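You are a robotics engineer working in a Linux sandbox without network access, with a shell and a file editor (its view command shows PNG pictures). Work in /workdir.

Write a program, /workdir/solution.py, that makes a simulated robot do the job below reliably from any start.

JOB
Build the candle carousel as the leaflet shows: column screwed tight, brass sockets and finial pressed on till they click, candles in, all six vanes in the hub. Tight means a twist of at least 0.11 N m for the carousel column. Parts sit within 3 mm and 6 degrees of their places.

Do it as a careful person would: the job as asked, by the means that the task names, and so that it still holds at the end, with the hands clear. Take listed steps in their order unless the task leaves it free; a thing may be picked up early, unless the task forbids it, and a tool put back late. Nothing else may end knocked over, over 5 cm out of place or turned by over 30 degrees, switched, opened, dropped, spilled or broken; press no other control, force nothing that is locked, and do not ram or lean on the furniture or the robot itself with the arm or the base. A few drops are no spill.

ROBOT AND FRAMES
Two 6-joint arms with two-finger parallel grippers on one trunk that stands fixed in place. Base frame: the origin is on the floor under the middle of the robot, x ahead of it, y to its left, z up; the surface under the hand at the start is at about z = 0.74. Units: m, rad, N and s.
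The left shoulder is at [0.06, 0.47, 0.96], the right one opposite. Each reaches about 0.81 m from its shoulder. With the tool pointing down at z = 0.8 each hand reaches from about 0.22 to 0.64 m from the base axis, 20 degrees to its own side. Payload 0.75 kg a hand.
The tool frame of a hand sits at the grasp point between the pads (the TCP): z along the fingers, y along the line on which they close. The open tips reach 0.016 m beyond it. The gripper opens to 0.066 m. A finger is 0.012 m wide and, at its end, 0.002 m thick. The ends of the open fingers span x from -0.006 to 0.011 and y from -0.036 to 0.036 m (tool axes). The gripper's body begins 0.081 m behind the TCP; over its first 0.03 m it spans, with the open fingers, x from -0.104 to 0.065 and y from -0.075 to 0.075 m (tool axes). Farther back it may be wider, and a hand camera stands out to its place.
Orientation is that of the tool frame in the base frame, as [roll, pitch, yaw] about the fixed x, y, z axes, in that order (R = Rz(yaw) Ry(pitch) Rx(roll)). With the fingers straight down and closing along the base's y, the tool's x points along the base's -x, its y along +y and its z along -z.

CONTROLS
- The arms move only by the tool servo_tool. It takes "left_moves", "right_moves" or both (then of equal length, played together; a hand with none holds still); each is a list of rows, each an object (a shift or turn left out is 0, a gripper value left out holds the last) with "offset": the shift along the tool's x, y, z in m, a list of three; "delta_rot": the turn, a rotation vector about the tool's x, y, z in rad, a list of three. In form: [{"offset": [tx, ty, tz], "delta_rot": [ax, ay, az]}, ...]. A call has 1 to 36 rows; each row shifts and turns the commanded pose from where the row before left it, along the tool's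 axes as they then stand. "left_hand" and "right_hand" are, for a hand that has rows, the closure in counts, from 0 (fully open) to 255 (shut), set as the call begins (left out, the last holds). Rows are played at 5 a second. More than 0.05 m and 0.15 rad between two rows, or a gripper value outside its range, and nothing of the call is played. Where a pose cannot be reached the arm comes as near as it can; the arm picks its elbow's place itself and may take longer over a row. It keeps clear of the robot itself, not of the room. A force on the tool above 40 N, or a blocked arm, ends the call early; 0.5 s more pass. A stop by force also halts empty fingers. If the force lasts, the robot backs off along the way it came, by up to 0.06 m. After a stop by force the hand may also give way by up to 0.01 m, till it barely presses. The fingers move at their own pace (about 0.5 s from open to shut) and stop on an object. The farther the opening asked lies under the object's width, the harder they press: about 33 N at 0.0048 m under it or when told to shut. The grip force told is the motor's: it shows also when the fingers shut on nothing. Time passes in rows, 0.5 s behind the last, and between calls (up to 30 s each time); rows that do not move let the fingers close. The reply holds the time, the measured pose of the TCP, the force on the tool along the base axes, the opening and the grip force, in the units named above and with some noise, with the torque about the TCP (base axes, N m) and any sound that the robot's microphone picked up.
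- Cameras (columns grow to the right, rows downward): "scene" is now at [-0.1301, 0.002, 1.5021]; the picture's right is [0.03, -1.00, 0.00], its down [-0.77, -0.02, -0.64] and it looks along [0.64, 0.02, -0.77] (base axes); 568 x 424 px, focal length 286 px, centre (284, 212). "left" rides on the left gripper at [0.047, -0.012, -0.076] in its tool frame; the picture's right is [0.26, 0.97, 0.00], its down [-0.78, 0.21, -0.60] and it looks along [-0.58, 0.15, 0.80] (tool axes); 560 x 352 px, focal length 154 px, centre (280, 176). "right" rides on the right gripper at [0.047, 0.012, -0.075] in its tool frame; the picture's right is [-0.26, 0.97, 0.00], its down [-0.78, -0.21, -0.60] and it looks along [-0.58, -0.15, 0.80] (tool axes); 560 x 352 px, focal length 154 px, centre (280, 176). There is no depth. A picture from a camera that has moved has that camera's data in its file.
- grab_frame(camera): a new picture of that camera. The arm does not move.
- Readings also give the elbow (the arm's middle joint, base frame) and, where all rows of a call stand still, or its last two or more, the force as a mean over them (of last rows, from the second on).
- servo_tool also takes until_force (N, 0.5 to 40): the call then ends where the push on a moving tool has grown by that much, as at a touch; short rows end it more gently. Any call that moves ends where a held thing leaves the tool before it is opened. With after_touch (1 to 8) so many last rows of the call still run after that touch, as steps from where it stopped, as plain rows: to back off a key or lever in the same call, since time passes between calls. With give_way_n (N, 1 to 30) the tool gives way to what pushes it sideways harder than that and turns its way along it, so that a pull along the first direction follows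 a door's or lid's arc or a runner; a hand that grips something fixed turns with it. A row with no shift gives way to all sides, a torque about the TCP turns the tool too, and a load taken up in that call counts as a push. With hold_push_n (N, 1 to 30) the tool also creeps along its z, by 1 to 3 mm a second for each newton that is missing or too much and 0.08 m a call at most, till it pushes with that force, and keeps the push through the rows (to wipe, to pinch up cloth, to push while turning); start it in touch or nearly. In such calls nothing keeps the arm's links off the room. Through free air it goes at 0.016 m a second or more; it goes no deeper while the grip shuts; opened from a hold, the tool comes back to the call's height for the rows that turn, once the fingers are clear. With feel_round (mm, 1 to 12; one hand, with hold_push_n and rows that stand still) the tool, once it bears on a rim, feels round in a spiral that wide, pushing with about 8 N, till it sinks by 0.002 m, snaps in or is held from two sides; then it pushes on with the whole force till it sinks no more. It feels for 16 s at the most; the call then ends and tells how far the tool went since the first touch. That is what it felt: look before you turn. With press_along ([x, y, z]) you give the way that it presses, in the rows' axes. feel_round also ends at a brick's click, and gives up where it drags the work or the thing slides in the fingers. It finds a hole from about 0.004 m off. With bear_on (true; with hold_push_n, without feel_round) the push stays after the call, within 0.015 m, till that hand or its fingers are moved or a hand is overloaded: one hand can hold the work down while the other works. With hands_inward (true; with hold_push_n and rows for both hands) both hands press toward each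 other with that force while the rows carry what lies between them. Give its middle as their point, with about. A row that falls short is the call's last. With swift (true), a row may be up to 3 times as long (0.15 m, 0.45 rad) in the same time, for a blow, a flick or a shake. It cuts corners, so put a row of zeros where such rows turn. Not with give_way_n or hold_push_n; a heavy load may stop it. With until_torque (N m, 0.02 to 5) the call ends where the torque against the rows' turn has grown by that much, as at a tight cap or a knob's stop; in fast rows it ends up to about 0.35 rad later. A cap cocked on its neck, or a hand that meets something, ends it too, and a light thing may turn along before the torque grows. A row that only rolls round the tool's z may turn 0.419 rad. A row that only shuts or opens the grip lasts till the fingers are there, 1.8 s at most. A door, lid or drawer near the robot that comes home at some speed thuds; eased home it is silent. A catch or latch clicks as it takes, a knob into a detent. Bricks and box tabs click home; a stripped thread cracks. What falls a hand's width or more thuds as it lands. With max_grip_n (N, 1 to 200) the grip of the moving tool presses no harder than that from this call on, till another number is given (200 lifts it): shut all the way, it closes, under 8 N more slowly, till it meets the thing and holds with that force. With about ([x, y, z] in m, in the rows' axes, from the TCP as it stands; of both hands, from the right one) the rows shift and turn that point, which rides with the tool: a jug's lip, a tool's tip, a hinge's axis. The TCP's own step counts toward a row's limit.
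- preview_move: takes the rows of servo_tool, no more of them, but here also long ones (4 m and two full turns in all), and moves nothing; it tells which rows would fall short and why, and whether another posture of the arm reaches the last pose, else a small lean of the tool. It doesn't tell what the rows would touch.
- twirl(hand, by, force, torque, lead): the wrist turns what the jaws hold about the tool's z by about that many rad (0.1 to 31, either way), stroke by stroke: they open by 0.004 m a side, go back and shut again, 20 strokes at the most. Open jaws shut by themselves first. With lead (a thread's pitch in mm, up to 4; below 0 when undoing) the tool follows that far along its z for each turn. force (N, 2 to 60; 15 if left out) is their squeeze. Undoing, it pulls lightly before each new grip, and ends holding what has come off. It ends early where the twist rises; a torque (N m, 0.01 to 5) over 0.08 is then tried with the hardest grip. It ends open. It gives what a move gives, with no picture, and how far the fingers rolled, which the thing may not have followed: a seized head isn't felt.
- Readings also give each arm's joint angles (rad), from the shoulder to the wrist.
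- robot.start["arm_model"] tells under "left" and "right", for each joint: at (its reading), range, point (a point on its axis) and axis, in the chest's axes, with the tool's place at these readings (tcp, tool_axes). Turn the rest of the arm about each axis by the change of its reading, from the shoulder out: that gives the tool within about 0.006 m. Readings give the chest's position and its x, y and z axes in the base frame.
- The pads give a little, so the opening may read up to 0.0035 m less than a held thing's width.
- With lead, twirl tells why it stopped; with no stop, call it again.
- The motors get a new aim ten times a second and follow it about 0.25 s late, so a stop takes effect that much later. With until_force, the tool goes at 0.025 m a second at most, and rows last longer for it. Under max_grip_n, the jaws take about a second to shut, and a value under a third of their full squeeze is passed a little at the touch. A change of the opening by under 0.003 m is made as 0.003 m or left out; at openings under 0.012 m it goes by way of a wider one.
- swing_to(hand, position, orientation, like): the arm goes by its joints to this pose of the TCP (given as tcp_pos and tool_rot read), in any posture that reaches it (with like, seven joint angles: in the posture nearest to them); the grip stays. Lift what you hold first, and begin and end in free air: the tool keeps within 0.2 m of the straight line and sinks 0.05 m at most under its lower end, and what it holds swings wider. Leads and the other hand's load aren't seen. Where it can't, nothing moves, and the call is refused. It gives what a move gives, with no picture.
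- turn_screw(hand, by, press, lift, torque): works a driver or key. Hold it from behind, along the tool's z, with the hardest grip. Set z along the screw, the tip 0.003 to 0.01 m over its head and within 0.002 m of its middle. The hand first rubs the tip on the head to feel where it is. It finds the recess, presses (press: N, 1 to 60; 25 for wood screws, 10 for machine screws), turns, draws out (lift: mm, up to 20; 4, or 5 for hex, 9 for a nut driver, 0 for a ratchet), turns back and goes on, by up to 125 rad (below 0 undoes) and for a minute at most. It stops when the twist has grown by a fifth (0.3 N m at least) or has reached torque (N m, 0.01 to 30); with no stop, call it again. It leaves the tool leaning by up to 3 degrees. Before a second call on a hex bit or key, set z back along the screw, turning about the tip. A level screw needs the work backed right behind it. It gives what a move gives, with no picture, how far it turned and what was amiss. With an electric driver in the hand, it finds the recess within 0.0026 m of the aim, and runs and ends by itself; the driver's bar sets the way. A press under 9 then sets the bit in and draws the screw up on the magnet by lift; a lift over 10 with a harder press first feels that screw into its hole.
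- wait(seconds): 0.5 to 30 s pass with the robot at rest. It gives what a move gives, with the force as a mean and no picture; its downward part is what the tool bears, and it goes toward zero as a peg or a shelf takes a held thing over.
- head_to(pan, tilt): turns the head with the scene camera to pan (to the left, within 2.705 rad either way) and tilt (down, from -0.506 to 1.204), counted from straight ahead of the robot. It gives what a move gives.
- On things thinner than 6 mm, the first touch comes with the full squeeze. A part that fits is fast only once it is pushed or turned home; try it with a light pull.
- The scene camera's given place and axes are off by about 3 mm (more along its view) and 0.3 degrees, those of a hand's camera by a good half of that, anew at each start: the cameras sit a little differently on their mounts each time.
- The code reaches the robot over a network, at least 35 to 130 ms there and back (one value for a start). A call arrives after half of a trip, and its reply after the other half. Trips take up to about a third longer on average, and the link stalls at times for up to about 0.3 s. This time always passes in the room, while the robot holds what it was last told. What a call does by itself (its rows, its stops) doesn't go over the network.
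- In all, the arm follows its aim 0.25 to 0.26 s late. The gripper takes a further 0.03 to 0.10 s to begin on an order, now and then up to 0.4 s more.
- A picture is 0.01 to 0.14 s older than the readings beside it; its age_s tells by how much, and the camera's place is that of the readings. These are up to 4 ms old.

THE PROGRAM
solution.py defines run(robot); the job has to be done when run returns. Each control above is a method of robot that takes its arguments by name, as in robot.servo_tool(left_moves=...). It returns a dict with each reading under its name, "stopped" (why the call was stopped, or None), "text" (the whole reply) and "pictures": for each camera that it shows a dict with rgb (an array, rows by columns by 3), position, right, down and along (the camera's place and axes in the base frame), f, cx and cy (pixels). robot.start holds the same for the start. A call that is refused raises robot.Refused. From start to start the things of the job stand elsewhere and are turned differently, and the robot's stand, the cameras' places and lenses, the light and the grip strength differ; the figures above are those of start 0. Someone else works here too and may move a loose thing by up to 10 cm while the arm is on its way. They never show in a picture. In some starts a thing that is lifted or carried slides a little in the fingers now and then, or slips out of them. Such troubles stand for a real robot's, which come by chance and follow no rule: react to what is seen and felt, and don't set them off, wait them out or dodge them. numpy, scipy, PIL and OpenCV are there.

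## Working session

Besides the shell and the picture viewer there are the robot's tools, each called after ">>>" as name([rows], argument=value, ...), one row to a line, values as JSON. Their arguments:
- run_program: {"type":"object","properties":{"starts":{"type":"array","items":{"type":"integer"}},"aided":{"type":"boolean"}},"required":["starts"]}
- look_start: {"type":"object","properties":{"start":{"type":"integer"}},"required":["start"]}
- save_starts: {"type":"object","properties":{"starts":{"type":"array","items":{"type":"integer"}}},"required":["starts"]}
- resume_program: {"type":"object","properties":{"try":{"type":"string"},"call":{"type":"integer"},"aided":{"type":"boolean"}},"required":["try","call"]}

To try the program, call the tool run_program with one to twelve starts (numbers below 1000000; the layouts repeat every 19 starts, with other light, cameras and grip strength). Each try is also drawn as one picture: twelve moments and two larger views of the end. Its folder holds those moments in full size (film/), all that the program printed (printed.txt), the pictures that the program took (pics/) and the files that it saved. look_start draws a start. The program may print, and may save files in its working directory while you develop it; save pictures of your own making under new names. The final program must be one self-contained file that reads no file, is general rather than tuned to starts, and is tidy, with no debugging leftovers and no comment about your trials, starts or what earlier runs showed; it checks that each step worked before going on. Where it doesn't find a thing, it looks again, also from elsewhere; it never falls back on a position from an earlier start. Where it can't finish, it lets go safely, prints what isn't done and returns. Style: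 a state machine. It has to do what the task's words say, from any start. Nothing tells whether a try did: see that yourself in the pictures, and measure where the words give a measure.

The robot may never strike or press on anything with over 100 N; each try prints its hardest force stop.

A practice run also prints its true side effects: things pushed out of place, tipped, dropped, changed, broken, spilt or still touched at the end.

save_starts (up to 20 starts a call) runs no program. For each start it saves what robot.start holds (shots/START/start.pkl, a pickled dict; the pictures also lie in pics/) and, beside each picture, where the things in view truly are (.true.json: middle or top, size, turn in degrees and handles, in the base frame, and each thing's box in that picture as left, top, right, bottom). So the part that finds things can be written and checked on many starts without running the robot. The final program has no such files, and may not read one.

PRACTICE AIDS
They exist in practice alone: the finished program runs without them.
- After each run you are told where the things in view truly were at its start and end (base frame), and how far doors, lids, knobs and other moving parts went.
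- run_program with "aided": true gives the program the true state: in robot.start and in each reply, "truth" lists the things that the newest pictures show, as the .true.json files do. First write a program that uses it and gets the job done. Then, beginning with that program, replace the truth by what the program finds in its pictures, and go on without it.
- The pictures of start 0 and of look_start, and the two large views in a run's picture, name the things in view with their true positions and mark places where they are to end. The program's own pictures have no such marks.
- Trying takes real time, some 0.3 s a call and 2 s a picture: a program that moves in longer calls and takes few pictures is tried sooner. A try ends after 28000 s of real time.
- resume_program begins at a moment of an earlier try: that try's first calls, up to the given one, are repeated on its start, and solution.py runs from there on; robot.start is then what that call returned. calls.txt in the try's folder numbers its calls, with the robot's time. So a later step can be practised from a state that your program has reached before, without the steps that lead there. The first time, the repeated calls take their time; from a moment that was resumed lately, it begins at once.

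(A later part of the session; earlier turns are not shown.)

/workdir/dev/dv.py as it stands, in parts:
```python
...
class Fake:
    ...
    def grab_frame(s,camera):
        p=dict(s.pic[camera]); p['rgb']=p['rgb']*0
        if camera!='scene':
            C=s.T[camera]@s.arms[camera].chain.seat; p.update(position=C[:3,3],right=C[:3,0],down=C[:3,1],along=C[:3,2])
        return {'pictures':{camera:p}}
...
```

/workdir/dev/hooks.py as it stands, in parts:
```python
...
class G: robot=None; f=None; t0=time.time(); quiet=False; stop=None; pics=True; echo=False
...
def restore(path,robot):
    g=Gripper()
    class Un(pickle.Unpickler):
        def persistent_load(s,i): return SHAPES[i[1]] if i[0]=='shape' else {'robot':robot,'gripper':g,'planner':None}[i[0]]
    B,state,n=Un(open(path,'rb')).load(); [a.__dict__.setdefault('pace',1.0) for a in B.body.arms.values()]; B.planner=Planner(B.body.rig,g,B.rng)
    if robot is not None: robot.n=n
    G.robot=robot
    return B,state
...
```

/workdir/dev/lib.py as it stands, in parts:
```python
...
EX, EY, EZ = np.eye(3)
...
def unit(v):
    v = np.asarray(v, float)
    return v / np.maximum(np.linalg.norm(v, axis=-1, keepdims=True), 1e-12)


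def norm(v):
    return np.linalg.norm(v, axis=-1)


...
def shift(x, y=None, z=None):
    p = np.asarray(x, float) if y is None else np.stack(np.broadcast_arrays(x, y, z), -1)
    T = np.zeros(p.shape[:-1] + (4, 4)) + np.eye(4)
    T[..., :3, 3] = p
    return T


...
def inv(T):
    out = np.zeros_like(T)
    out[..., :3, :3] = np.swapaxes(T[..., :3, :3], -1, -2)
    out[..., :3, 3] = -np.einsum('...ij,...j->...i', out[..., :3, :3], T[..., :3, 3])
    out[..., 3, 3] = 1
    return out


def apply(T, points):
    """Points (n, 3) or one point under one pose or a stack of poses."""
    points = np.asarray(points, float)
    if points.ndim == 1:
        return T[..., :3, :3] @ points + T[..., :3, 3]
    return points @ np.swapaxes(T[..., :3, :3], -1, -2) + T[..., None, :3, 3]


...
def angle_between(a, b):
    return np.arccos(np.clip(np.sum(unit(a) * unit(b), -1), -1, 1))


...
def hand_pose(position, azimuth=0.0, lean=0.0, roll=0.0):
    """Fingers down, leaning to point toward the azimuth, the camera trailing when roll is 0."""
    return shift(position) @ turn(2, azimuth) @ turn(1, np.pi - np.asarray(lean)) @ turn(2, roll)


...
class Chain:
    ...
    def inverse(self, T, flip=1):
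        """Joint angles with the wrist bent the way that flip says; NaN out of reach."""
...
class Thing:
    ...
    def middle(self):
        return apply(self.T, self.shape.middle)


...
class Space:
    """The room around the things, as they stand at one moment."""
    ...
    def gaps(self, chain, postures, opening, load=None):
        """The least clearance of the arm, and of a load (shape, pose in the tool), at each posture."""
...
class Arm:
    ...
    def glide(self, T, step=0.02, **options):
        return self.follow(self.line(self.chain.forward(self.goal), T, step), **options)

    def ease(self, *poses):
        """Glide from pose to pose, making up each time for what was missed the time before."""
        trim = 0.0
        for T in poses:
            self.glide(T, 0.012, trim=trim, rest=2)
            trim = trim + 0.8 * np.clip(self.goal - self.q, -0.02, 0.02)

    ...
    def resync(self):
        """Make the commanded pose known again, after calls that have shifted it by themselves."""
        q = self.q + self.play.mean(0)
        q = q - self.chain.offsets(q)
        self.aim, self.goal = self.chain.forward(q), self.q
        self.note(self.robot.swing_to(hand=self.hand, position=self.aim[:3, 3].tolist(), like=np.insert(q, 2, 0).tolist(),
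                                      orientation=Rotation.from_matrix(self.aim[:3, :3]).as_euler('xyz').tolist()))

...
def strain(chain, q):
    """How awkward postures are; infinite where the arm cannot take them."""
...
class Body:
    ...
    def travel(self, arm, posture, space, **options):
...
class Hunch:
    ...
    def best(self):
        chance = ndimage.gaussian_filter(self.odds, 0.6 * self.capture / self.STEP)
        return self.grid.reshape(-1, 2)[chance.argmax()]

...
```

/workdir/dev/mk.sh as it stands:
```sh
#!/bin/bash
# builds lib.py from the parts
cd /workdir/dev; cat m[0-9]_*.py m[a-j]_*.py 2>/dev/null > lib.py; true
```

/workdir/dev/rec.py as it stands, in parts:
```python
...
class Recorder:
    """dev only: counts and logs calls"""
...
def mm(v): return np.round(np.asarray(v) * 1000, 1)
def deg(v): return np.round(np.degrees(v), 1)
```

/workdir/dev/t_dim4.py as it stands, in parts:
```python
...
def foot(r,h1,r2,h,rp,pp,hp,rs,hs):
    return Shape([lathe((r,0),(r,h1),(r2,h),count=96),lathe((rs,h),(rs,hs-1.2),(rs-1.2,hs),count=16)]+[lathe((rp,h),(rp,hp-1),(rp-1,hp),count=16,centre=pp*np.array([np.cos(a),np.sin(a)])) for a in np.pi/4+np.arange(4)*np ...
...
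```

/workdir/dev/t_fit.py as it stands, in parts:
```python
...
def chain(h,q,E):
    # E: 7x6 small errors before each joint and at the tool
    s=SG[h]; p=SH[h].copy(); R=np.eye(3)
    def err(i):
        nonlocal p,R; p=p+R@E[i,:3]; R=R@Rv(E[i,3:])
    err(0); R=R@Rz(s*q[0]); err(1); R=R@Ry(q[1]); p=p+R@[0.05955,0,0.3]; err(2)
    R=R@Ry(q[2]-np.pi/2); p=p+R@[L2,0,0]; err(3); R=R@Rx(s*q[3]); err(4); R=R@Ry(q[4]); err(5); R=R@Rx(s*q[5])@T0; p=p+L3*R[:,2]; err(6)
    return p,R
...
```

```bash
cd /workdir/dev; cat m8_find.py; ls /workdir/runs | tail -30
```

```text
# ----------------------------------------------------------- finding things

class Palette:
    """Tells materials apart by tone: log brightness, redness and blueness against the mat's."""

    TONES = {'green': ((-0.1, -0.03, -0.01), (0.17, 0.04, 0.03)), 'wood': ((-0.25, 0.36, -0.05), (0.38, 0.075, 0.08)),
             'dark': ((-1.1, 0.32, 0.28), (0.33, 0.075, 0.06)), 'red': ((-1.42, 1.33, 1.16), (0.35, 0.33, 0.26)),
             'brass': ((-0.44, 0.34, -0.6), (0.6, 0.13, 0.27)), 'cream': ((0.56, 0.03, 0.1), (0.15, 0.055, 0.055)),
             'table': ((0.0, 0.23, 0.02), (0.23, 0.06, 0.05)), 'other': ((-1.0, 0.0, 0.2), (1.8, 0.5, 0.5))}
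    NAMES = list(TONES)[:6]
    SHEAR = np.array([[1, 0, 0], [0.11, 1, 0], [0, 0.7, 1]], np.float32)

    def __init__(self):
        self.cast = {camera: np.array([0.09, -0.38]) for camera in HANDS + ('scene',)}
        self.ground = shift(0.47, 0.05, TABLE_HEIGHT)

    @staticmethod
    def tones(view):
        rgb = cv2.GaussianBlur(view.rgb.astype(np.float32), (0, 0), 0.6)
        r, g, b = (np.log(rgb + 10) - 0.3 * np.log(280 - rgb)).transpose(2, 0, 1)
        return np.dstack([g, r - g, b - g])

    def ground_tones(self, view, tones, half):
        pixel, depth = view.project(apply(self.ground, box(*np.linspace(-half, half, 40).T, (0,))))
        return sample(tones, pixel[view.sees(pixel, depth)])

    def balance(self, views, mat):
        self.ground = mat.T
        for camera in self.cast:
            tones = np.vstack([self.ground_tones(v, self.tones(v), 0.9 * MAT_HALF) for v in views if v.camera == camera])
            self.cast[camera] = np.median(tones[:, 1:], 0)
        for view in views:
            view.cache.pop('materials', None)

    def materials(self, view):
        """Each pixel's likelihood (0 to 255) of showing each material."""
        if 'materials' not in view.cache:
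            tones = self.tones(view)
            ground = self.ground_tones(view, tones, MAT_HALF + 0.04)
            level = np.percentile(ground[:, 0] if len(ground) > 40 else tones[np.isinf(view.near), 0], 60)
            tones = (tones - np.r_[level, self.cast[view.camera]].astype(np.float32)) @ self.SHEAR.T
            odds = np.dstack([(1 + np.square((tones - mean) / spread) @ np.ones(3, np.float32) / 6) ** -4.5 / spread.prod()
                              for mean, spread in np.array(list(self.TONES.values()), np.float32)])
            view.cache['materials'] = (255 * odds[..., :6] / odds.sum(-1, keepdims=True)).astype(np.uint8)
        return view.cache['materials']

    def agreement(self, views, points, known=()):
        """How well the views agree that each point is of each material (0 to 1), leaving known things aside."""
        points = points.astype(np.float32)
        total, weight = np.zeros((len(points), 6), np.float32), np.full((len(points), 6), 0.03, np.float32)
        for view in views:
            local = (points - view.eye.astype(np.float32)) @ view.T[:3, :3].astype(np.float32)
            pixel = local[:, :2] * (np.float32(view.f) / np.maximum(local[:, 2:], 1e-3)) + view.centre.astype(np.float32)
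            seen = np.flatnonzero(view.sees(pixel, local[:, 2]))
            free = np.ones((6,) + view.near.shape, np.uint8)
            for thing in known:
                for piece, name in zip(thing.shape.pieces, thing.shape.materials):
                    corners, depth = view.project(apply(thing.T, piece))
                    if name and depth.min() > 0.01:
                        outline, layer = cv2.convexHull(np.rint(corners).astype(np.int32)), free[self.NAMES.index(name)]
                        cv2.polylines(cv2.fillConvexPoly(layer, outline, 0), [outline], True, 0, 3)
            u, v = np.rint(pixel[seen]).astype(int).T
            worth = (view.f / 700) ** 2 / np.maximum(np.square(local[seen]).sum(1, keepdims=True), 0.03)
            total[seen] += sample(self.materials(view), pixel[seen]) * free[:, v, u].T * worth
            weight[seen] += (155 + 100 * free[:, v, u].T) * worth
        return np.square(total / weight)


class Volume:
    """For each cell of a box, how well the views agree that it holds each material."""

    def __init__(self, palette, views, low, high, step, known=()):
        self.low, self.step = np.asarray(low, float), step
        size = np.rint((np.asarray(high) - self.low) / step).astype(int) + 1
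        self.cells = (np.indices(size).reshape(3, -1).T * step + self.low).astype(np.float32)
        self.table = palette.agreement(views, self.cells, known).reshape(*size, 6)

    def erase(self, shape, T, margin):
        near = np.flatnonzero(np.all(abs(self.cells - apply(T, shape.middle)) < shape.radius + margin, 1))
        self.table.reshape(-1, 6)[near[shape.depth_outside(apply(inv(T), self.cells[near])) < margin]] = 0

    def match(self, shape, poses):
        """How much more of the shape's materials there is just inside it than just outside."""
        points, names, weights = shape.probes
        index = np.rint((apply(poses, points) - self.low) / self.step).astype(int)
        cells = np.ravel_multi_index(np.moveaxis(index, -1, 0), self.table.shape[:3], mode='clip')
        return self.table.reshape(-1, 6)[cells, [Palette.NAMES.index(name) for name in names]] @ weights


def best_views(views, points, count):
    """The views that show some points in most detail."""
    worth = [np.mean(view.sees(*view.project(points)) * (view.f / norm(points - view.eye)) ** 2) for view in views]
    return [views[k] for k in np.argsort(worth)[::-1][:count] if worth[k] > 0]


class Silhouettes:
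    """Cut-outs of the views around one place, to compare with a shape's silhouettes."""

    def __init__(self, palette, views, shape, centre, others, reach):
        self.shape, self.size = shape, int(np.clip(2 * reach / 0.0009, 60, 130))
        self.names = sorted(set(filter(None, shape.materials)))
        size, layers, lenses, tiles = self.size, [Palette.NAMES.index(name) for name in self.names], [], []
        for view in views:
            T, f = pose(view.eye, arc(EZ, unit(centre - view.eye))), size / 2 * norm(centre - view.eye) / reach
            lenses.append(np.array([[f, 0, size / 2, 0], [0, f, size / 2, 0], [0, 0, 1, 0]]) @ inv(T))
            rays = np.dstack([*(np.indices((size, size))[::-1] - size / 2) / f, np.ones((size, size))])
            pixel, depth = view.project(apply(T, rays * norm(centre - view.eye)))
            colour = [sample(smoothed(view, 0.6), pixel + step) for step in ((-.8, 0), (.8, 0), (0, -.8), (0, .8))]
            edges = edge_strength(*colour[:2]) ** 2 + edge_strength(*colour[2:]) ** 2
            tiles.append((*sample(palette.materials(view), pixel).transpose(2, 0, 1)[layers] / 255,
                          edges / (edges + 0.25 ** 2), view.sees(pixel, depth)))
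        *shown, edges, seen = np.swapaxes(tiles, 0, 1)
        self.lenses, self.canvas = np.array(lenses), np.zeros(np.shape(shown), np.uint8)
        for other, T in others:
            self.draw([(self.names.index(name), self.pixels(piece, T[None])[0])
                       for piece, name in zip(other.pieces, other.materials) if name in self.names])
        weight = seen * (self.canvas == 0)
        shown = shown - np.sum(shown * weight, (2, 3), keepdims=True) / (weight.sum((2, 3), keepdims=True) + 1)
        self.image = np.stack([shown * weight, edges * weight, weight], -1).astype(np.float32).reshape(-1, size, 3)

    def pixels(self, corners, poses):
        p = np.c_[corners, np.ones(len(corners))] @ np.swapaxes(self.lenses @ poses[:, None], -1, -2)
        return np.clip(8 * p[..., :2] / np.maximum(p[..., 2:], 0.01), -9999, 9999).astype(np.int32, order='C')

    def draw(self, pieces):
        for layer, outlines in pieces:
            for tile, corners in zip(self.canvas[layer], outlines):
                cv2.fillConvexPoly(tile, cv2.convexHull(corners), 1, cv2.LINE_8, 3)

    def match(self, poses):
        """How well the pictures show the shape's materials over its silhouettes and edges around them (0 to 1)."""
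        pieces = [(self.names.index(name), self.pixels(piece[::1 + len(piece) // 48], poses))
                  for piece, name in zip(self.shape.pieces, self.shape.materials) if name]
        scores, whole = [], np.sum(self.image[..., 0] ** 2) + 1e-6
        for k in range(len(poses)):
            self.canvas[:] = 0
            self.draw([(layer, outlines[k]) for layer, outlines in pieces])
            mask = self.canvas.reshape(-1, self.size)
            shown, _, weight, _ = cv2.mean(self.image, mask)
            _, edges, rim, _ = cv2.mean(self.image, mask - cv2.erode(mask, None))
            scores.append(0.6 * shown * np.sqrt(cv2.countNonZero(mask) / (weight + 1e-6) / whole) + 0.4 * edges / (rim + 0.05))
        return np.array(scores)


def climb(poses, judge, centre, spread, rng, counts, trials):
    """Improve many poses by trial, going on with fewer and fewer of the best. `judge` mends and scores them."""
    poses, scores = judge(poses)
    for k, count in enumerate(counts):
        keep = np.argsort(-scores)[:count]
        poses, scores = poses[keep], scores[keep]
        for _ in range(max(1, trials // len(keep))):
            change = rng.normal(size=(len(keep), 6)) * (rng.random((len(keep), 6)) < 0.5) * spread * 0.35 ** (k / len(counts))
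            middle = apply(poses, centre)
            tried, tried_scores = judge(pose(middle + change[:, :3], change[:, 3:]) @ shift(-middle) @ poses)
            better = tried_scores > scores
            poses[better], scores[better] = tried[better], tried_scores[better]
    return poses[np.argsort(-scores)]


def distinct(shape, poses, angle):
    """The first of each group of poses that are turned alike."""
    keys = poses[:, :3, 2]
    if shape.order:
        spin = shape.order * np.arctan2(poses[:, 1, 0], poses[:, 0, 0])
        keys = np.c_[keys, np.cos(spin) / shape.order, np.sin(spin) / shape.order]
    kept = []
    while len(poses):
        kept.append(poses[0])
        apart = norm(keys - keys[0]) > angle
        poses, keys = poses[apart], keys[apart]
    return np.array(kept)


def find_level(palette, views, shape, guess, reach, spin, rng):
    """A fit for a big level thing, within a reach (x, y) and a turn of a guess."""
    corners, margin = apply(guess, shape.corners), np.r_[np.add(reach, 0.05), 0]
    volume = Volume(palette, views, corners.min(0) - margin, corners.max(0) + margin, 0.007 + 0.015 * shape.radius)
    fits = []
    for x, y, yaw in rng.uniform(-1, 1, (4, 3, 1500)) * np.r_[reach, spin][:, None]:
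        T = climb(guess @ shift(x, y, 0) @ turn(2, yaw), lambda poses: (poses, volume.match(shape, poses)),
                  np.zeros(3), np.array([0.03, 0.03, 0, 0, 0, min(spin, 0.06)]), rng, [100, 30, 10], 500)[0]
        fits.append(refine(shape, T, views, reach=(10, 8, 6, 4, 3, 2, 1.5), spread=(0.02, 0.02, 1e-4, 1e-4, 1e-4, 0.1)))
        fits[-1].worth = fits[-1].score + volume.match(shape, T[None])[0]
    return max(fits, key=lambda fit: fit.worth)


def turn_to_pins(palette, views, T):
    """The foot's pose, turned about its axis to where the brass of its pins shows."""
    brass = palette.agreement(views, apply(T, ring(62, 22, 180) / 1000))[:, Palette.NAMES.index('brass')]
    brass = ndimage.gaussian_filter1d(np.sqrt(brass).reshape(4, -1).sum(0), 1.0, mode='wrap')
    return T @ turn(2, brass.argmax() * np.pi / 90 - np.pi / 4)


class Search:
    """Looks for parts that lie about within a box."""

    def __init__(self, palette, views, mat, known, low, high, rng):
        self.palette, self.views, self.mat, self.rng = palette, views, mat, rng
        self.volume, self.known = Volume(palette, views, low, high, 0.003, known), []
        for thing in known:
            self.explain(thing.shape, thing.T)

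    def explain(self, shape, T):
        self.volume.erase(shape, T, 0.005)
        self.known.append((shape, T))

    def grounded(self, shape, poses, float_up_to):
        gap = heights(self.mat.T, apply(poses, shape.skin[::len(shape.skin) // 150 + 1])).min(1)
        lift = np.clip(gap, 0, float_up_to)
        return shift(0, 0, lift - gap) @ poses

    def guesses(self, shape, cells, counts):
        """Poses in which the shape might rest with its main material at the cells, the likeliest first."""
        def judge(poses):
            poses = self.grounded(shape, poses, 0)
            return poses, self.volume.match(shape, poses)

        rng, hull = self.rng, ConvexHull(shape.corners)
        a, b, c = np.moveaxis(shape.corners[hull.simplices], 1, 0)
        area = norm(np.cross(b - a, c - a))
        down = hull.equations[rng.choice(len(area), len(cells), p=area / area.sum()), :3]
        down[::8] = -EZ
        poses = turn(2, rng.uniform(0, 2 * np.pi, len(cells))) @ laid(down)
        points, names, weights = shape.probes
        inner = rng.choice(points[(weights > 0) & (names == shape.materials[0])], len(cells))
        poses = shift(cells - np.einsum('nij,nj->ni', poses[:, :3, :3], inner)) @ poses
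        spread = np.array([0.007, 0.007, 0, 0, 0, 0.007 / shape.radius + 0.07])
        return climb(poses, judge, shape.middle, spread, rng, counts, 3000)

    def leads(self, shape):
        """Cells of one place after another where the part may be, the likeliest first."""
        cells, untried = self.volume.cells, np.ones(len(self.volume.cells))
        while True:
            mass = self.volume.table[..., Palette.NAMES.index(shape.materials[0])].astype(float)
            mass = np.maximum(mass - ndimage.uniform_filter(mass, (25, 25, 1)), 0).ravel() ** 2 + 1e-12
            if np.max(mass * untried) < 0.002:
                return
            best = self.guesses(shape, cells[self.rng.choice(len(mass), 6000, p=mass * untried / (mass @ untried))], [2000, 1000, 300])[0]
            near = np.flatnonzero(norm(cells[:, :2] - apply(best, shape.middle)[:2]) < shape.radius + 0.02)
            near = near[shape.depth_outside(apply(inv(best), cells[near])) < 0.012]
            untried[near] = 1e-6
            yield cells[self.rng.choice(near, 1500, p=mass[near] / mass[near].sum())]

    def find(self, kinds, seeds=()):
        """Fits for as many of these kinds of part (all of one material) as can be seen."""
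        wanted, found, doubtful = list(kinds), [], []

        def accept(fit, least):
            surface = apply(fit.T, SHAPES[fit.kind].skin)
            apart = all(np.mean(shape.depth_outside(apply(inv(T), surface)) < 0.001) < 0.35 for shape, T in self.known)
            if fit.kind in wanted and fit.worth > least and apart:
                wanted.remove(fit.kind)
                found.append(fit)
                self.explain(SHAPES[fit.kind], fit.T)

        for kind, T in seeds:
            if self.volume.match(SHAPES[kind], T[None])[0] > 0.08:
                accept(self.fit(kind, T[None], ()), 1.1)
        for cells in itertools.islice(self.leads(SHAPES[kinds[0]]), len(wanted) + 8 if wanted else 0):
            fits = [self.fit(kind, self.guesses(SHAPES[kind], cells, [1000, 700, 500, 500])) for kind in sorted(set(kinds))]
            doubtful.append(max(fits, key=lambda fit: fit.worth))
            accept(doubtful[-1], 1.15)
            if not wanted:
                break
        for fit in sorted(doubtful, key=lambda fit: -fit.worth):
            accept(fit, 0.92)
        return found

    def fit(self, kind, poses, counts=(30, 20, 12, 8, 6)):
        """The pose near some rough ones that the pictures bear out best."""
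        def likely(poses):
            return silhouettes.match(poses) - 3 * (apply(poses, shape.middle)[:, 2] - centre[2]) - 0.03 * (poses[:, 2, 2] < -0.7)

        def judge(poses):
            poses = self.grounded(shape, poses, 0.016)
            return poses, likely(poses)

        shape, widths = SHAPES[kind], (3, 2.5, 2, 1.5, 1.2)
        centre, reach = apply(poses[0], shape.middle), 1.25 * shape.radius + 0.01
        poses = distinct(shape, poses[norm(apply(poses, shape.middle) - centre) < shape.radius], 0.15)[:100]
        views = best_views(self.views, apply(poses[0], shape.probes[0]), 9)
        near = [(other, T) for other, T in self.known if other.depth_outside(apply(inv(T), centre)) < reach + 0.03]
        silhouettes = Silhouettes(self.palette, views, shape, centre, near, reach)
        spread = np.repeat([0.003, 0.08 + 0.003 / shape.radius], 3)
        upright = shift(centre - shape.middle) @ turn(2, np.arange(6) * 0.17)
        upright = climb(upright, judge, shape.middle, spread * [1, 1, 1, 0, 0, 1], self.rng, (6, 3, 2), 24)[0]
        poses = distinct(shape, climb(poses, judge, shape.middle, spread, self.rng, counts, 130), 0.06)[:4]
        fits = [refine(shape, T, views, near, reach=widths) for T in poses]
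        for T in [max(fits, key=lambda fit: fit.score).T, upright]:
            down = shape.rests[np.argmin(shape.rests @ T[2, :3])]
            T = self.grounded(shape, turned(T, arc(T[:3, :3] @ down, -EZ), apply(T, shape.middle))[None], 0.016)[0]
            fits.append(refine(shape, T, views, near, reach=widths, spread=(0.01, 0.01, 0.01, 0.01, 0.01, 0.2)))
        for fit, cover in zip(fits, likely(np.array([fit.T for fit in fits]))):
            fit.kind, fit.worth = kind, fit.score + cover
        return max(fits, key=lambda fit: fit.worth + 0.02 * (fit in fits[len(poses):]))
022_start6
023_start6
024_start6
025_start6
026_start1
026_start18
026_start3
026_start4
026_start7
026_start9
027_start0
027_start10
027_start12
027_start13
027_start2
027_start5
027_start8
028_start3
028_start8
029_start3
030_start8
031_start8
032_start0
032_start10
032_start2
032_start3
032_start5
032_start8
033_start5
034_start5
```

View /workdir/v/a.png

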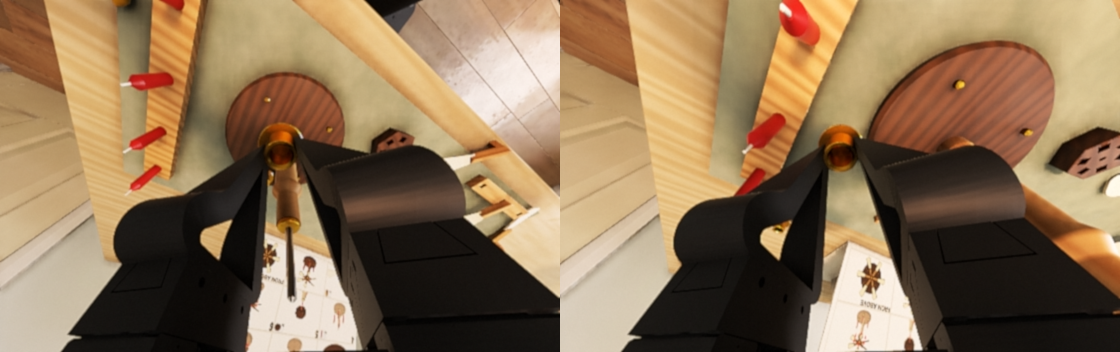

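```bash
cd /workdir/dev; cat > x1.py <<'EOF'
import sys; sys.path.insert(0,'/workdir/dev')
from hooks import *
def tr(robot,name):
    return [t for t in robot.truth if t['name'].split()[-1]==name][0]
def run(robot):
    robot=Recorder(robot,1); B,_=restore('/workdir/runs/028_start8/s/0310_choose.pkl',robot); G.pics=False
    bench=B.bench; col=bench.parts[1]; arm=min(B.body.arms.values(),key=lambda a:norm(a.chain.shoulder-col.middle))
    arm.resync(); B.body.busy=arm
    robot.grab_frame(camera='scene'); print([t['name'] for t in robot.truth]); c0=np.array(tr(robot,'column')['centre']); f0=np.array(tr(robot,'foot')['centre'])
    off=col.middle-c0; print('off',mm(off),arm.hand,mm(apply(inv(bench.mat.T),col.middle)))
    home=col.T[:3,3].copy()
    def axis():
        robot.grab_frame(camera='scene'); c=np.array(tr(robot,'column')['centre']); f=np.array(tr(robot,'foot')['centre'])
        up=unit(c-f-(c0-f0)*[1,1,0]); return c+off-up*col.shape.middle[2],up
    for sx,y in [(-1,45),(-1,-45),(1,-40),(1,40),(-1,36),(-1,-36),(1,-50),(1,50),(-1,55),(-1,-55),(1,-30),(1,30)]:
        p,up=axis(); bench.foot.place=shift(*(p-col.T[:3,3])[:2],0)@bench.foot.T
        space=bench.space(); others=Space(B.body.gripper,bench.mat,bench.fixtures+bench.loose)
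        a,b=(sx*0.078,sx*(0.022 if sx<0 else 0.034)); best=None
        for az in np.arange(0,6.28,0.13):
            R=hand_pose(np.zeros(3),az); T=[shift(p+0.031*EZ)@R@shift(-x,-y/1000,0) for x in (a,b)]
            q=arm.chain.inverse(np.array(T+[shift(0,0,.11)@T[0]]))
            c=strain(arm.chain,q).max()
            if not np.isfinite(c) or np.ptp(q[:,5])>1 or min(others.gaps(arm.chain,q,0.03))<0.008: continue
            c+=50*norm(p+0.012*unit(T[1][:3,3]-T[0][:3,3])-home)
            if best is None or c<best[0]: best=c,T,q
        if best is None: print(sx,y,'none'); continue
        _,T,q=best
        try:
            B.body.travel(arm,q[2],space,opening=0.02)
            arm.ease(shift(0,0,.03)@T[0],T[0]); arm.glide(T[1],0.004,rest=3)
            p2,up=axis(); P=apply(inv(arm.T),p2+np.outer([.102,.139,.18],up))
            print(sx,y,'bead',mm(P[0]),'washer',mm(P[1]),'tip',mm(P[2]),'moved',mm(p2-p),'tilt',deg(angle_between(up,EZ)))
            arm.glide(T[0],0.005); arm.glide(shift(0,0,.11)@T[0])
        except Trouble as t: print('trouble',t); break
EOF
./mk.sh; cp x1.py ../solution.py; grep -n '"name"\|name' /workdir/shots/0/pics/*scene*.true.json | head -30
```

```text
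1:{"time_s": 0.0, "things": [{"name": "carousel foot", "centre": [0.553, 0.13, 0.766], "size": [0.17, 0.17, 0.03], "yaw": -90.0, "tilt": 0, "foot_top_z": [0.751, 0.781], "box": [228, 179, 277, 217]}, {"name": "chime candle", "centre": [0.393, -0.2, 0.79], "size": [0.013, 0.013, 0.079], "yaw": -90.0, "tilt": 0, "foot_top_z": [0.751, 0.83], "box": [351, 221, 358, 236]}, {"name": "chime candle", "centre": [0.463, -0.2, 0.79], "size": [0.013, 0.013, 0.079], "yaw": -90.0, "tilt": 0, "foot_top_z": [0.751, 0.83], "box": [348, 204, 354, 218]}, {"name": "chime candle", "centre": [0.533, -0.2, 0.79], "size": [0.013, 0.013, 0.079], "yaw": -90.0, "tilt": 0, "foot_top_z": [0.751, 0.83], "box": [345, 190, 352, 202]}, {"name": "chime candle", "centre": [0.603, -0.2, 0.79], "size": [0.013, 0.013, 0.079], "yaw": -90.0, "tilt": 0, "foot_top_z": [0.751, 0.83], "box": [343, 174, 348, 188]}, {"name": "fan hub", "centre": [0.371, 0.096, 0.761], "size": [0.048, 0.055, 0.02], "yaw": -13.0, "tilt": 0, "foot_top_z": [0.751, 0.771], "box": [249, 231, 267, 248]}, {"name": "fan vane", "centre": [0.365, 0.188, 0.753], "size": [0.108, 0.034, 0.03], "yaw": 10.0, "tilt": 17, "foot_top_z": [0.731, 0.775], "box": [222, 228, 233, 259]}, {"name": "fan vane", "centre": [0.413, 0.375, 0.764], "size": [0.108, 0.034, 0.03], "yaw": 0.0, "tilt": 3, "foot_top_z": [0.746, 0.782], "box": [165, 213, 181, 241]}, {"name": "fan vane", "centre": [0.413, 0.3, 0.764], "size": [0.108, 0.034, 0.03], "yaw": 0.0, "tilt": 3, "foot_top_z": [0.746, 0.782], "box": [189, 213, 204, 241]}, {"name": "fan vane", "centre": [0.568, 0.45, 0.764], "size": [0.108, 0.034, 0.03], "yaw": 0.0, "tilt": 3, "foot_top_z": [0.746, 0.782], "box": [156, 180, 172, 203]}, {"name": "fan vane", "centre": [0.568, 0.375, 0.764], "size": [0.108, 0.034, 0.03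], "yaw": 0.0, "tilt": 3, "foot_top_z": [0.746, 0.782], "box": [178, 180, 192, 204]}, {"name": "fan vane", "centre": [0.568, 0.3, 0.764], "size": [0.108, 0.034, 0.03], "yaw": 0.0, "tilt": 3, "foot_top_z": [0.746, 0.782], "box": [200, 185, 209, 204]}, {"name": "carousel column", "centre": [0.429, -0.077, 0.765], "size": [0.03, 0.03, 0.181], "yaw": -164.0, "tilt": 91, "foot_top_z": [0.746, 0.784], "box": [285, 217, 338, 237]}, {"name": "candle socket", "centre": [0.359, -0.102, 0.763], "size": [0.03, 0.03, 0.025], "yaw": -11.0, "tilt": 0, "foot_top_z": [0.751, 0.776], "box": [317, 238, 327, 248]}, {"name": "candle socket", "centre": [0.314, -0.26, 0.753], "size": [0.03, 0.03, 0.025], "yaw": -86.0, "tilt": 0, "foot_top_z": [0.74, 0.765], "box": [370, 254, 380, 264]}, {"name": "candle socket", "centre": [0.564, -0.067, 0.763], "size": [0.03, 0.03, 0.025], "yaw": 2.0, "tilt": 0, "foot_top_z": [0.751, 0.776], "box": [304, 190, 312, 199]}]}
```

>>> resume_program(try="028_start8", call=310, aided=true)

```text
start 8: the program ran to its end; ended at 673 s after 98 calls; force stops 0; side effects: none; picture: runs/035_start8/film.png
truly, at the start (base frame, m): carousel foot middle [0.559, 0.143, 0.766], turned -90.0 degrees; chime candle middle [0.396, -0.186, 0.79], turned -90.0 degrees; chime candle middle [0.466, -0.186, 0.79], turned -90.0 degrees; chime candle middle [0.536, -0.187, 0.79], turned -90.0 degrees; chime candle middle [0.606, -0.187, 0.79], turned -90.0 degrees; fan hub middle [0.401, -0.003, 0.761], turned -65.0 degrees; fan vane middle [0.349, 0.491, 0.751], turned 43.0 degrees; fan vane middle [0.42, 0.389, 0.764], turned 0.0 degrees; fan vane middle [0.31, 0.251, 0.746], turned -97.0 degrees; fan vane middle [0.576, 0.463, 0.764], turned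 0.0 degrees; fan vane middle [0.575, 0.388, 0.764], turned 0.0 degrees; fan vane middle [0.575, 0.313, 0.764], turned 0.0 degrees; carousel column middle [0.549, -0.348, 0.754], turned -81.0 degrees; candle socket middle [0.512, -0.017, 0.763], turned -48.0 degrees; candle socket middle [0.605, -0.148, 0.763], turned 99.0 degrees; candle socket middle [0.4, -0.297, 0.753], turned 122.0 degrees
truly, at the end (base frame, m): carousel foot middle [0.455, 0.176, 0.766], turned -123.0 degrees; chime candle middle [0.396, -0.186, 0.79], turned -90.0 degrees; chime candle middle [0.466, -0.186, 0.79], turned -90.0 degrees; chime candle middle [0.536, -0.187, 0.79], turned -90.0 degrees; chime candle middle [0.606, -0.187, 0.79], turned -90.0 degrees; fan hub middle [0.402, -0.003, 0.761], turned -65.0 degrees; fan vane middle [0.349, 0.492, 0.751], turned 43.0 degrees; fan vane middle [0.421, 0.389, 0.764], turned 0.0 degrees; fan vane middle [0.31, 0.251, 0.746], turned -97.0 degrees; fan vane middle [0.576, 0.463, 0.764], turned 0.0 degrees; fan vane middle [0.576, 0.388, 0.764], turned 0.0 degrees; fan vane middle [0.575, 0.313, 0.764], turned 0.0 degrees; carousel column middle [0.455, 0.176, 0.86], turned -32.0 degrees; candle socket middle [0.513, -0.018, 0.763], turned -48.0 degrees; candle socket middle [0.606, -0.148, 0.763], turned 99.0 degrees; candle socket middle [0.4, -0.297, 0.753], turned 122.0 degrees
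['carousel foot', 'chime candle', 'chime candle', 'chime candle', 'chime candle', 'fan hub', 'fan vane', 'fan vane', 'fan vane', 'fan vane', 'fan vane', 'fan vane', 'carousel column', 'candle socket', 'candle socket', 'candle socket']
off [-5.6 -2.4 -2.1] left [-55.8  16.1 107.9]
-1 45 bead [-36.8  46.8 -69.7] washer [ -37.    47.2 -106.7] tip [ -37.2   47.6 -147.7] moved [ 10. -11.   0.] tilt 0.6
-1 -45 bead [-39.6 -44.  -72.4] washer [ -40.2  -43.6 -109.4] tip [ -40.8  -43.3 -150.4] moved [-3. 14.  0.] tilt 0.9
1 -40 bead [ 37.2 -41.3 -71.2] washer [  37.6  -41.1 -108.2] tip [  38.   -40.9 -149.2] moved [-0.  0.  0.] tilt 0.6
1 40 bead [ 38.2  39.1 -74.2] washer [  38.    39.3 -111.2] tip [  37.8   39.6 -152.2] moved [-1. -1.  0.] tilt 0.0
-1 36 bead [-41.   36.5 -69.8] washer [ -41.    37.  -106.8] tip [ -41.1   37.5 -147.8] moved [-14.  -7.   0.] tilt 0.6
-1 -36 bead [-39.4 -36.3 -69.6] washer [ -39.5  -36.  -106.6] tip [ -39.7  -35.7 -147.6] moved [14.  5.  0.] tilt 0.6
1 -50 bead [ 34.1 -50.5 -73.6] washer [  34.3  -50.3 -110.6] tip [  34.6  -50.2 -151.6] moved [0. 0. 0.] tilt 0.0
1 50 bead [ 32.8  50.5 -74.9] washer [  32.8   50.9 -111.9] tip [  32.8   51.4 -152.9] moved [0. 0. 0.] tilt 0.0
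-1 55 bead [-36.3  54.4 -70.2] washer [ -38.4   54.8 -107.2] tip [ -40.8   55.3 -148.1] moved [-2.3  0.9  5.2] tilt 3.8
-1 -55 bead [-35.7 -56.1 -73.6] washer [ -35.7  -56.1 -110.6] tip [ -35.6  -56.  -151.6] moved [ -7. -10.   0.] tilt 0.0
1 -30 bead [ 64.4 -33.  -72.1] washer [  64.7  -33.2 -109.1] tip [  65.1  -33.4 -150.1] moved [ 8. 26.  0.] tilt 0.6
1 30 bead [ 37.8  30.1 -69.4] washer [  37.8   30.1 -106.4] tip [  37.9   30.2 -147.4] moved [ 0. -1.  0.] tilt 0.0
```

```bash
cd /workdir
grep -h -E "peck|press|check|== (mount|recover|reseat)|built" runs/032_start10/log.txt | sed -n 1,95p | cut -c1-170
```

```text
96 built foot 0.69 164 d[-0. -0.3 -0.4] r[0.1 0.1 -0.1]
135 == mount column 352s
141 built foot 0.74 115 d[-0.9 1.  0.3] r[0. 0. 0.9]
155 peck [0. 0.] [-0.5 -1.8 5.3] tool [-0.5 -1.6 0.8]
160 == check column 397s
164 check column 0.68 180 d[-0.3 -1.6 0.2] r[0.3 -0. -0. ] TRUE d[-2.9 -1.4 6.6] tilt 0
292 == mount socket 781s
298 built foot 0.64 159 d[0.8 4.9 0.2] r[-0.  0. -1.2]
310 peck [0. 0.] [-1.4 -1.3 2. ] tool [-0.3 1.8 -0. ]
311 press 5 [-1.6 -2.1 -1.7] [-4.94 -5.52 3.82] 
312 press 10 [-1.3 -2.1 -2. ] [-7.2 -8.4 14.81] 
313 press 15 [-1.3 -2.1 -2.2] [-6.24 -6.19 19.03] 
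314 press 20 [-1.2 -2.3 -2.5] [-2.38 -1.39 20.81] 
315 press 25 [-1.3 -2.7 -4.4] [-0.62 -0.19 22.28] 
316 press 29 [-1. -2.4 -4.7] [-6.83 -7.42 28.68] 
317 press 33 [-1. -2.3 -4.7] [-6.1 -7.4 31.62] 
320 == check socket 855s
324 check socket 0.77 168 d[-0.2 -2.6 0.4] r[-0.5 -0.3 0. ] TRUE d[-2.1 -2.  0.2] tilt 0
324 == reseat socket 859s
324 == recover socket 860s
346 == mount socket 882s
373 == mount socket 911s
399 == mount socket 940s
424 == mount socket 964s
430 built foot 0.68 156 d[0.  0.8 -0.3] r[0. -0. -0.]
440 peck [0. 0.] [0.6 1. 1.7] tool [0.3 1.1 0. ]
441 press 5 [-0.6 -0.4 -1.5] [-0.7 -0.88 2.5 ] 
442 press 10 [-0.7 -0.2 -1.8] [-1.86 -2.52 11.75] 
443 press 15 [-0.6 -0.2 -2.1] [-0.9 -0.49 17.64] 
444 press 20 [-0.8 -0.3 -2.7] [2.5  4.99 20.82] 
445 press 25 [-0.6 -0.3 -3.4] [1.59 2.82 20.96] 
446 press 29 [-1. -0.6 -4.7] [4.91 7.54 22.76] 
447 press 33 [-1. -0.7 -4.8] [1.19 3.42 26.85] 
450 == check socket 1039s
454 check socket 0.69 174 d[-0.6 -0.7 0.2] r[-2. -2.1 -0. ] TRUE d[64.5 -60.8  0.4] tilt 0
454 == reseat socket 1042s
462 press 5 [-0.6 1.3 1.1] [0.83 0.5 0.19] 
463 press 10 [-2.1 -1.2 -1.3] [2.5 3.95 3.49] 
464 press 15 [-2.1 -1.4 -3.3] [1.49 2.25 6.43] 
465 press 20 [-1.9 -1.3 -3.3] [-3.93 -6.17 15.46] 
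466 press 25 [-1.7 -1.3 -3.4] [-2.74 -2.91 24.34] 
467 press 29 [-1.7 -1.2 -3.4] [-5.34 -6.21 22.16] 
468 press 33 [-1.8 -1.2 -3.1] [-5.19 -7.48 26.08] 
471 == check socket 1085s
475 check socket 0.7 195 d[-2.3 -1. -0.7] r[-1.7 0.1 0. ] TRUE d[64.5 -60.8  0.4] tilt 0
475 == reseat socket 1088s
482 press 5 [1.3 1.9 -2.3] [3.37 4.5 3.87] 
483 press 10 [1.1 1.6 -2.3] [3.06 4.99 7.86] 
484 press 15 [0.6 0.9 -2.2] [6.58 8.9 11.02] 
485 press 20 [0.2 0.5 -2.3] [7.07 9.44 12.83] 
486 press 25 [-0.1 0.1 -2.1] [8.24 10.87 16.08] 
487 press 29 [-0.3 -0.1 -2.1] [6.26 10.13 19.85] 
488 press 33 [-0.4 -0.4 -2.1] [5.92 9.14 23.77] 
491 == check socket 1134s
495 check socket 0.7 157 d[-1.3 0.1 -0.3] r[-1.3 -1.4 -0. ] TRUE d[63.5 -60.8  0.4] tilt 0
495 == reseat socket 1137s
504 press 5 [0.3 2.7 1.2] [2.3 2.43 0.81] 
505 press 10 [-1.8 -0.4 -2.7] [1.76 2.23 1.81] 
506 press 15 [-1.7 -0.5 -3. ] [1.82 1.82 12.25] 
507 press 20 [-1.7 -0.5 -3. ] [-0.75 -1.58 16.41] 
508 press 25 [-1.6 -0.5 -3. ] [-3.92 -5.39 20.32] 
509 press 29 [-1.5 -0.5 -3.1] [0.14 0.55 22.32] 
510 press 33 [-1.4 -0.4 -3.1] [-4.44 -4.47 25.08] 
513 == check socket 1186s
517 check socket 0.68 191 d[-2.4 -0.3 -0.8] r[-1.7 0.8 0. ] TRUE d[63.5 -60.8  0.4] tilt 0
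532 == mount socket 1208s
538 built foot 0.65 156 d[-0.3 -0.7 0.2] r[-0.  0. -0.1]
546 peck [0. 0.] [-0.2 -0.4 -1. ] tool [0.4 -0.1 0. ]
547 press 5 [-0.1 -0.5 -2.1] [0.44 0.42 3.82] 
548 press 10 [-0.1 -0.6 -2.3] [-2.74 -4.17 13.75] 
549 press 15 [-0. -0.7 -2.8] [-0.75 -1.11 18.45] 
550 press 20 [-0.1 -0.8 -4.5] [2.2  3.54 20.07] 
551 press 25 [-0.1 -0.9 -4.8] [-0.79 -0.8 23.55] 
552 press 29 [-0.1 -0.9 -4.9] [0.81 0.54 27.75] 
553 press 33 [-0.1 -1. -4.9] [1.38 1.69 30.01] 
556 == check socket 1290s
560 check socket 0.66 191 d[-0.2 -1.5 -0.7] r[-1. -3.1 -0. ] TRUE d[-3.2 -0.7 0.1] tilt 0
560 == reseat socket 1293s
560 == recover socket 1294s
646 == mount socket 1434s
652 built foot 0.69 141 d[-0.3 -0.5 0.1] r[0. 0. 1.2]
663 peck [0. 0.] [-1. -2.3 -1. ] tool [2.4 -0.6 0. ]
664 press 5 [-0.7 -2.2 -1.1] [-1.95 -2.37 5.46] 
665 press 10 [-0.5 -2.1 -1.1] [-5.07 -4.98 14.19] 
666 press 15 [-0.9 -2.2 -2.4] [-6.16 -7.16 19.6 ] 
667 press 20 [-0.9 -2.4 -3.2] [-1.76 -2.18 20.84] 
668 press 25 [-0.8 -2.5 -3.8] [-2.68 -3.27 24.68] 
669 press 29 [-0.7 -2.4 -3.9] [-3.82 -6.26 27.41] 
670 press 33 [-0.7 -2.4 -3.9] [-4.38 -8.33 29.99] 
673 == check socket 1546s
677 check socket 0.76 159 d[0.2 -0.8 -0.7] r[0.9 -0.5 -0. ] TRUE d[-1.7 -1.1 0.2] tilt 0
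677 == reseat socket 1549s
677 == recover socket 1550s
696 == mount candle 1576s
702 built socket 0.74 286 d[0.2 -2.8 -0.6] r[0. 0. -0.]
```

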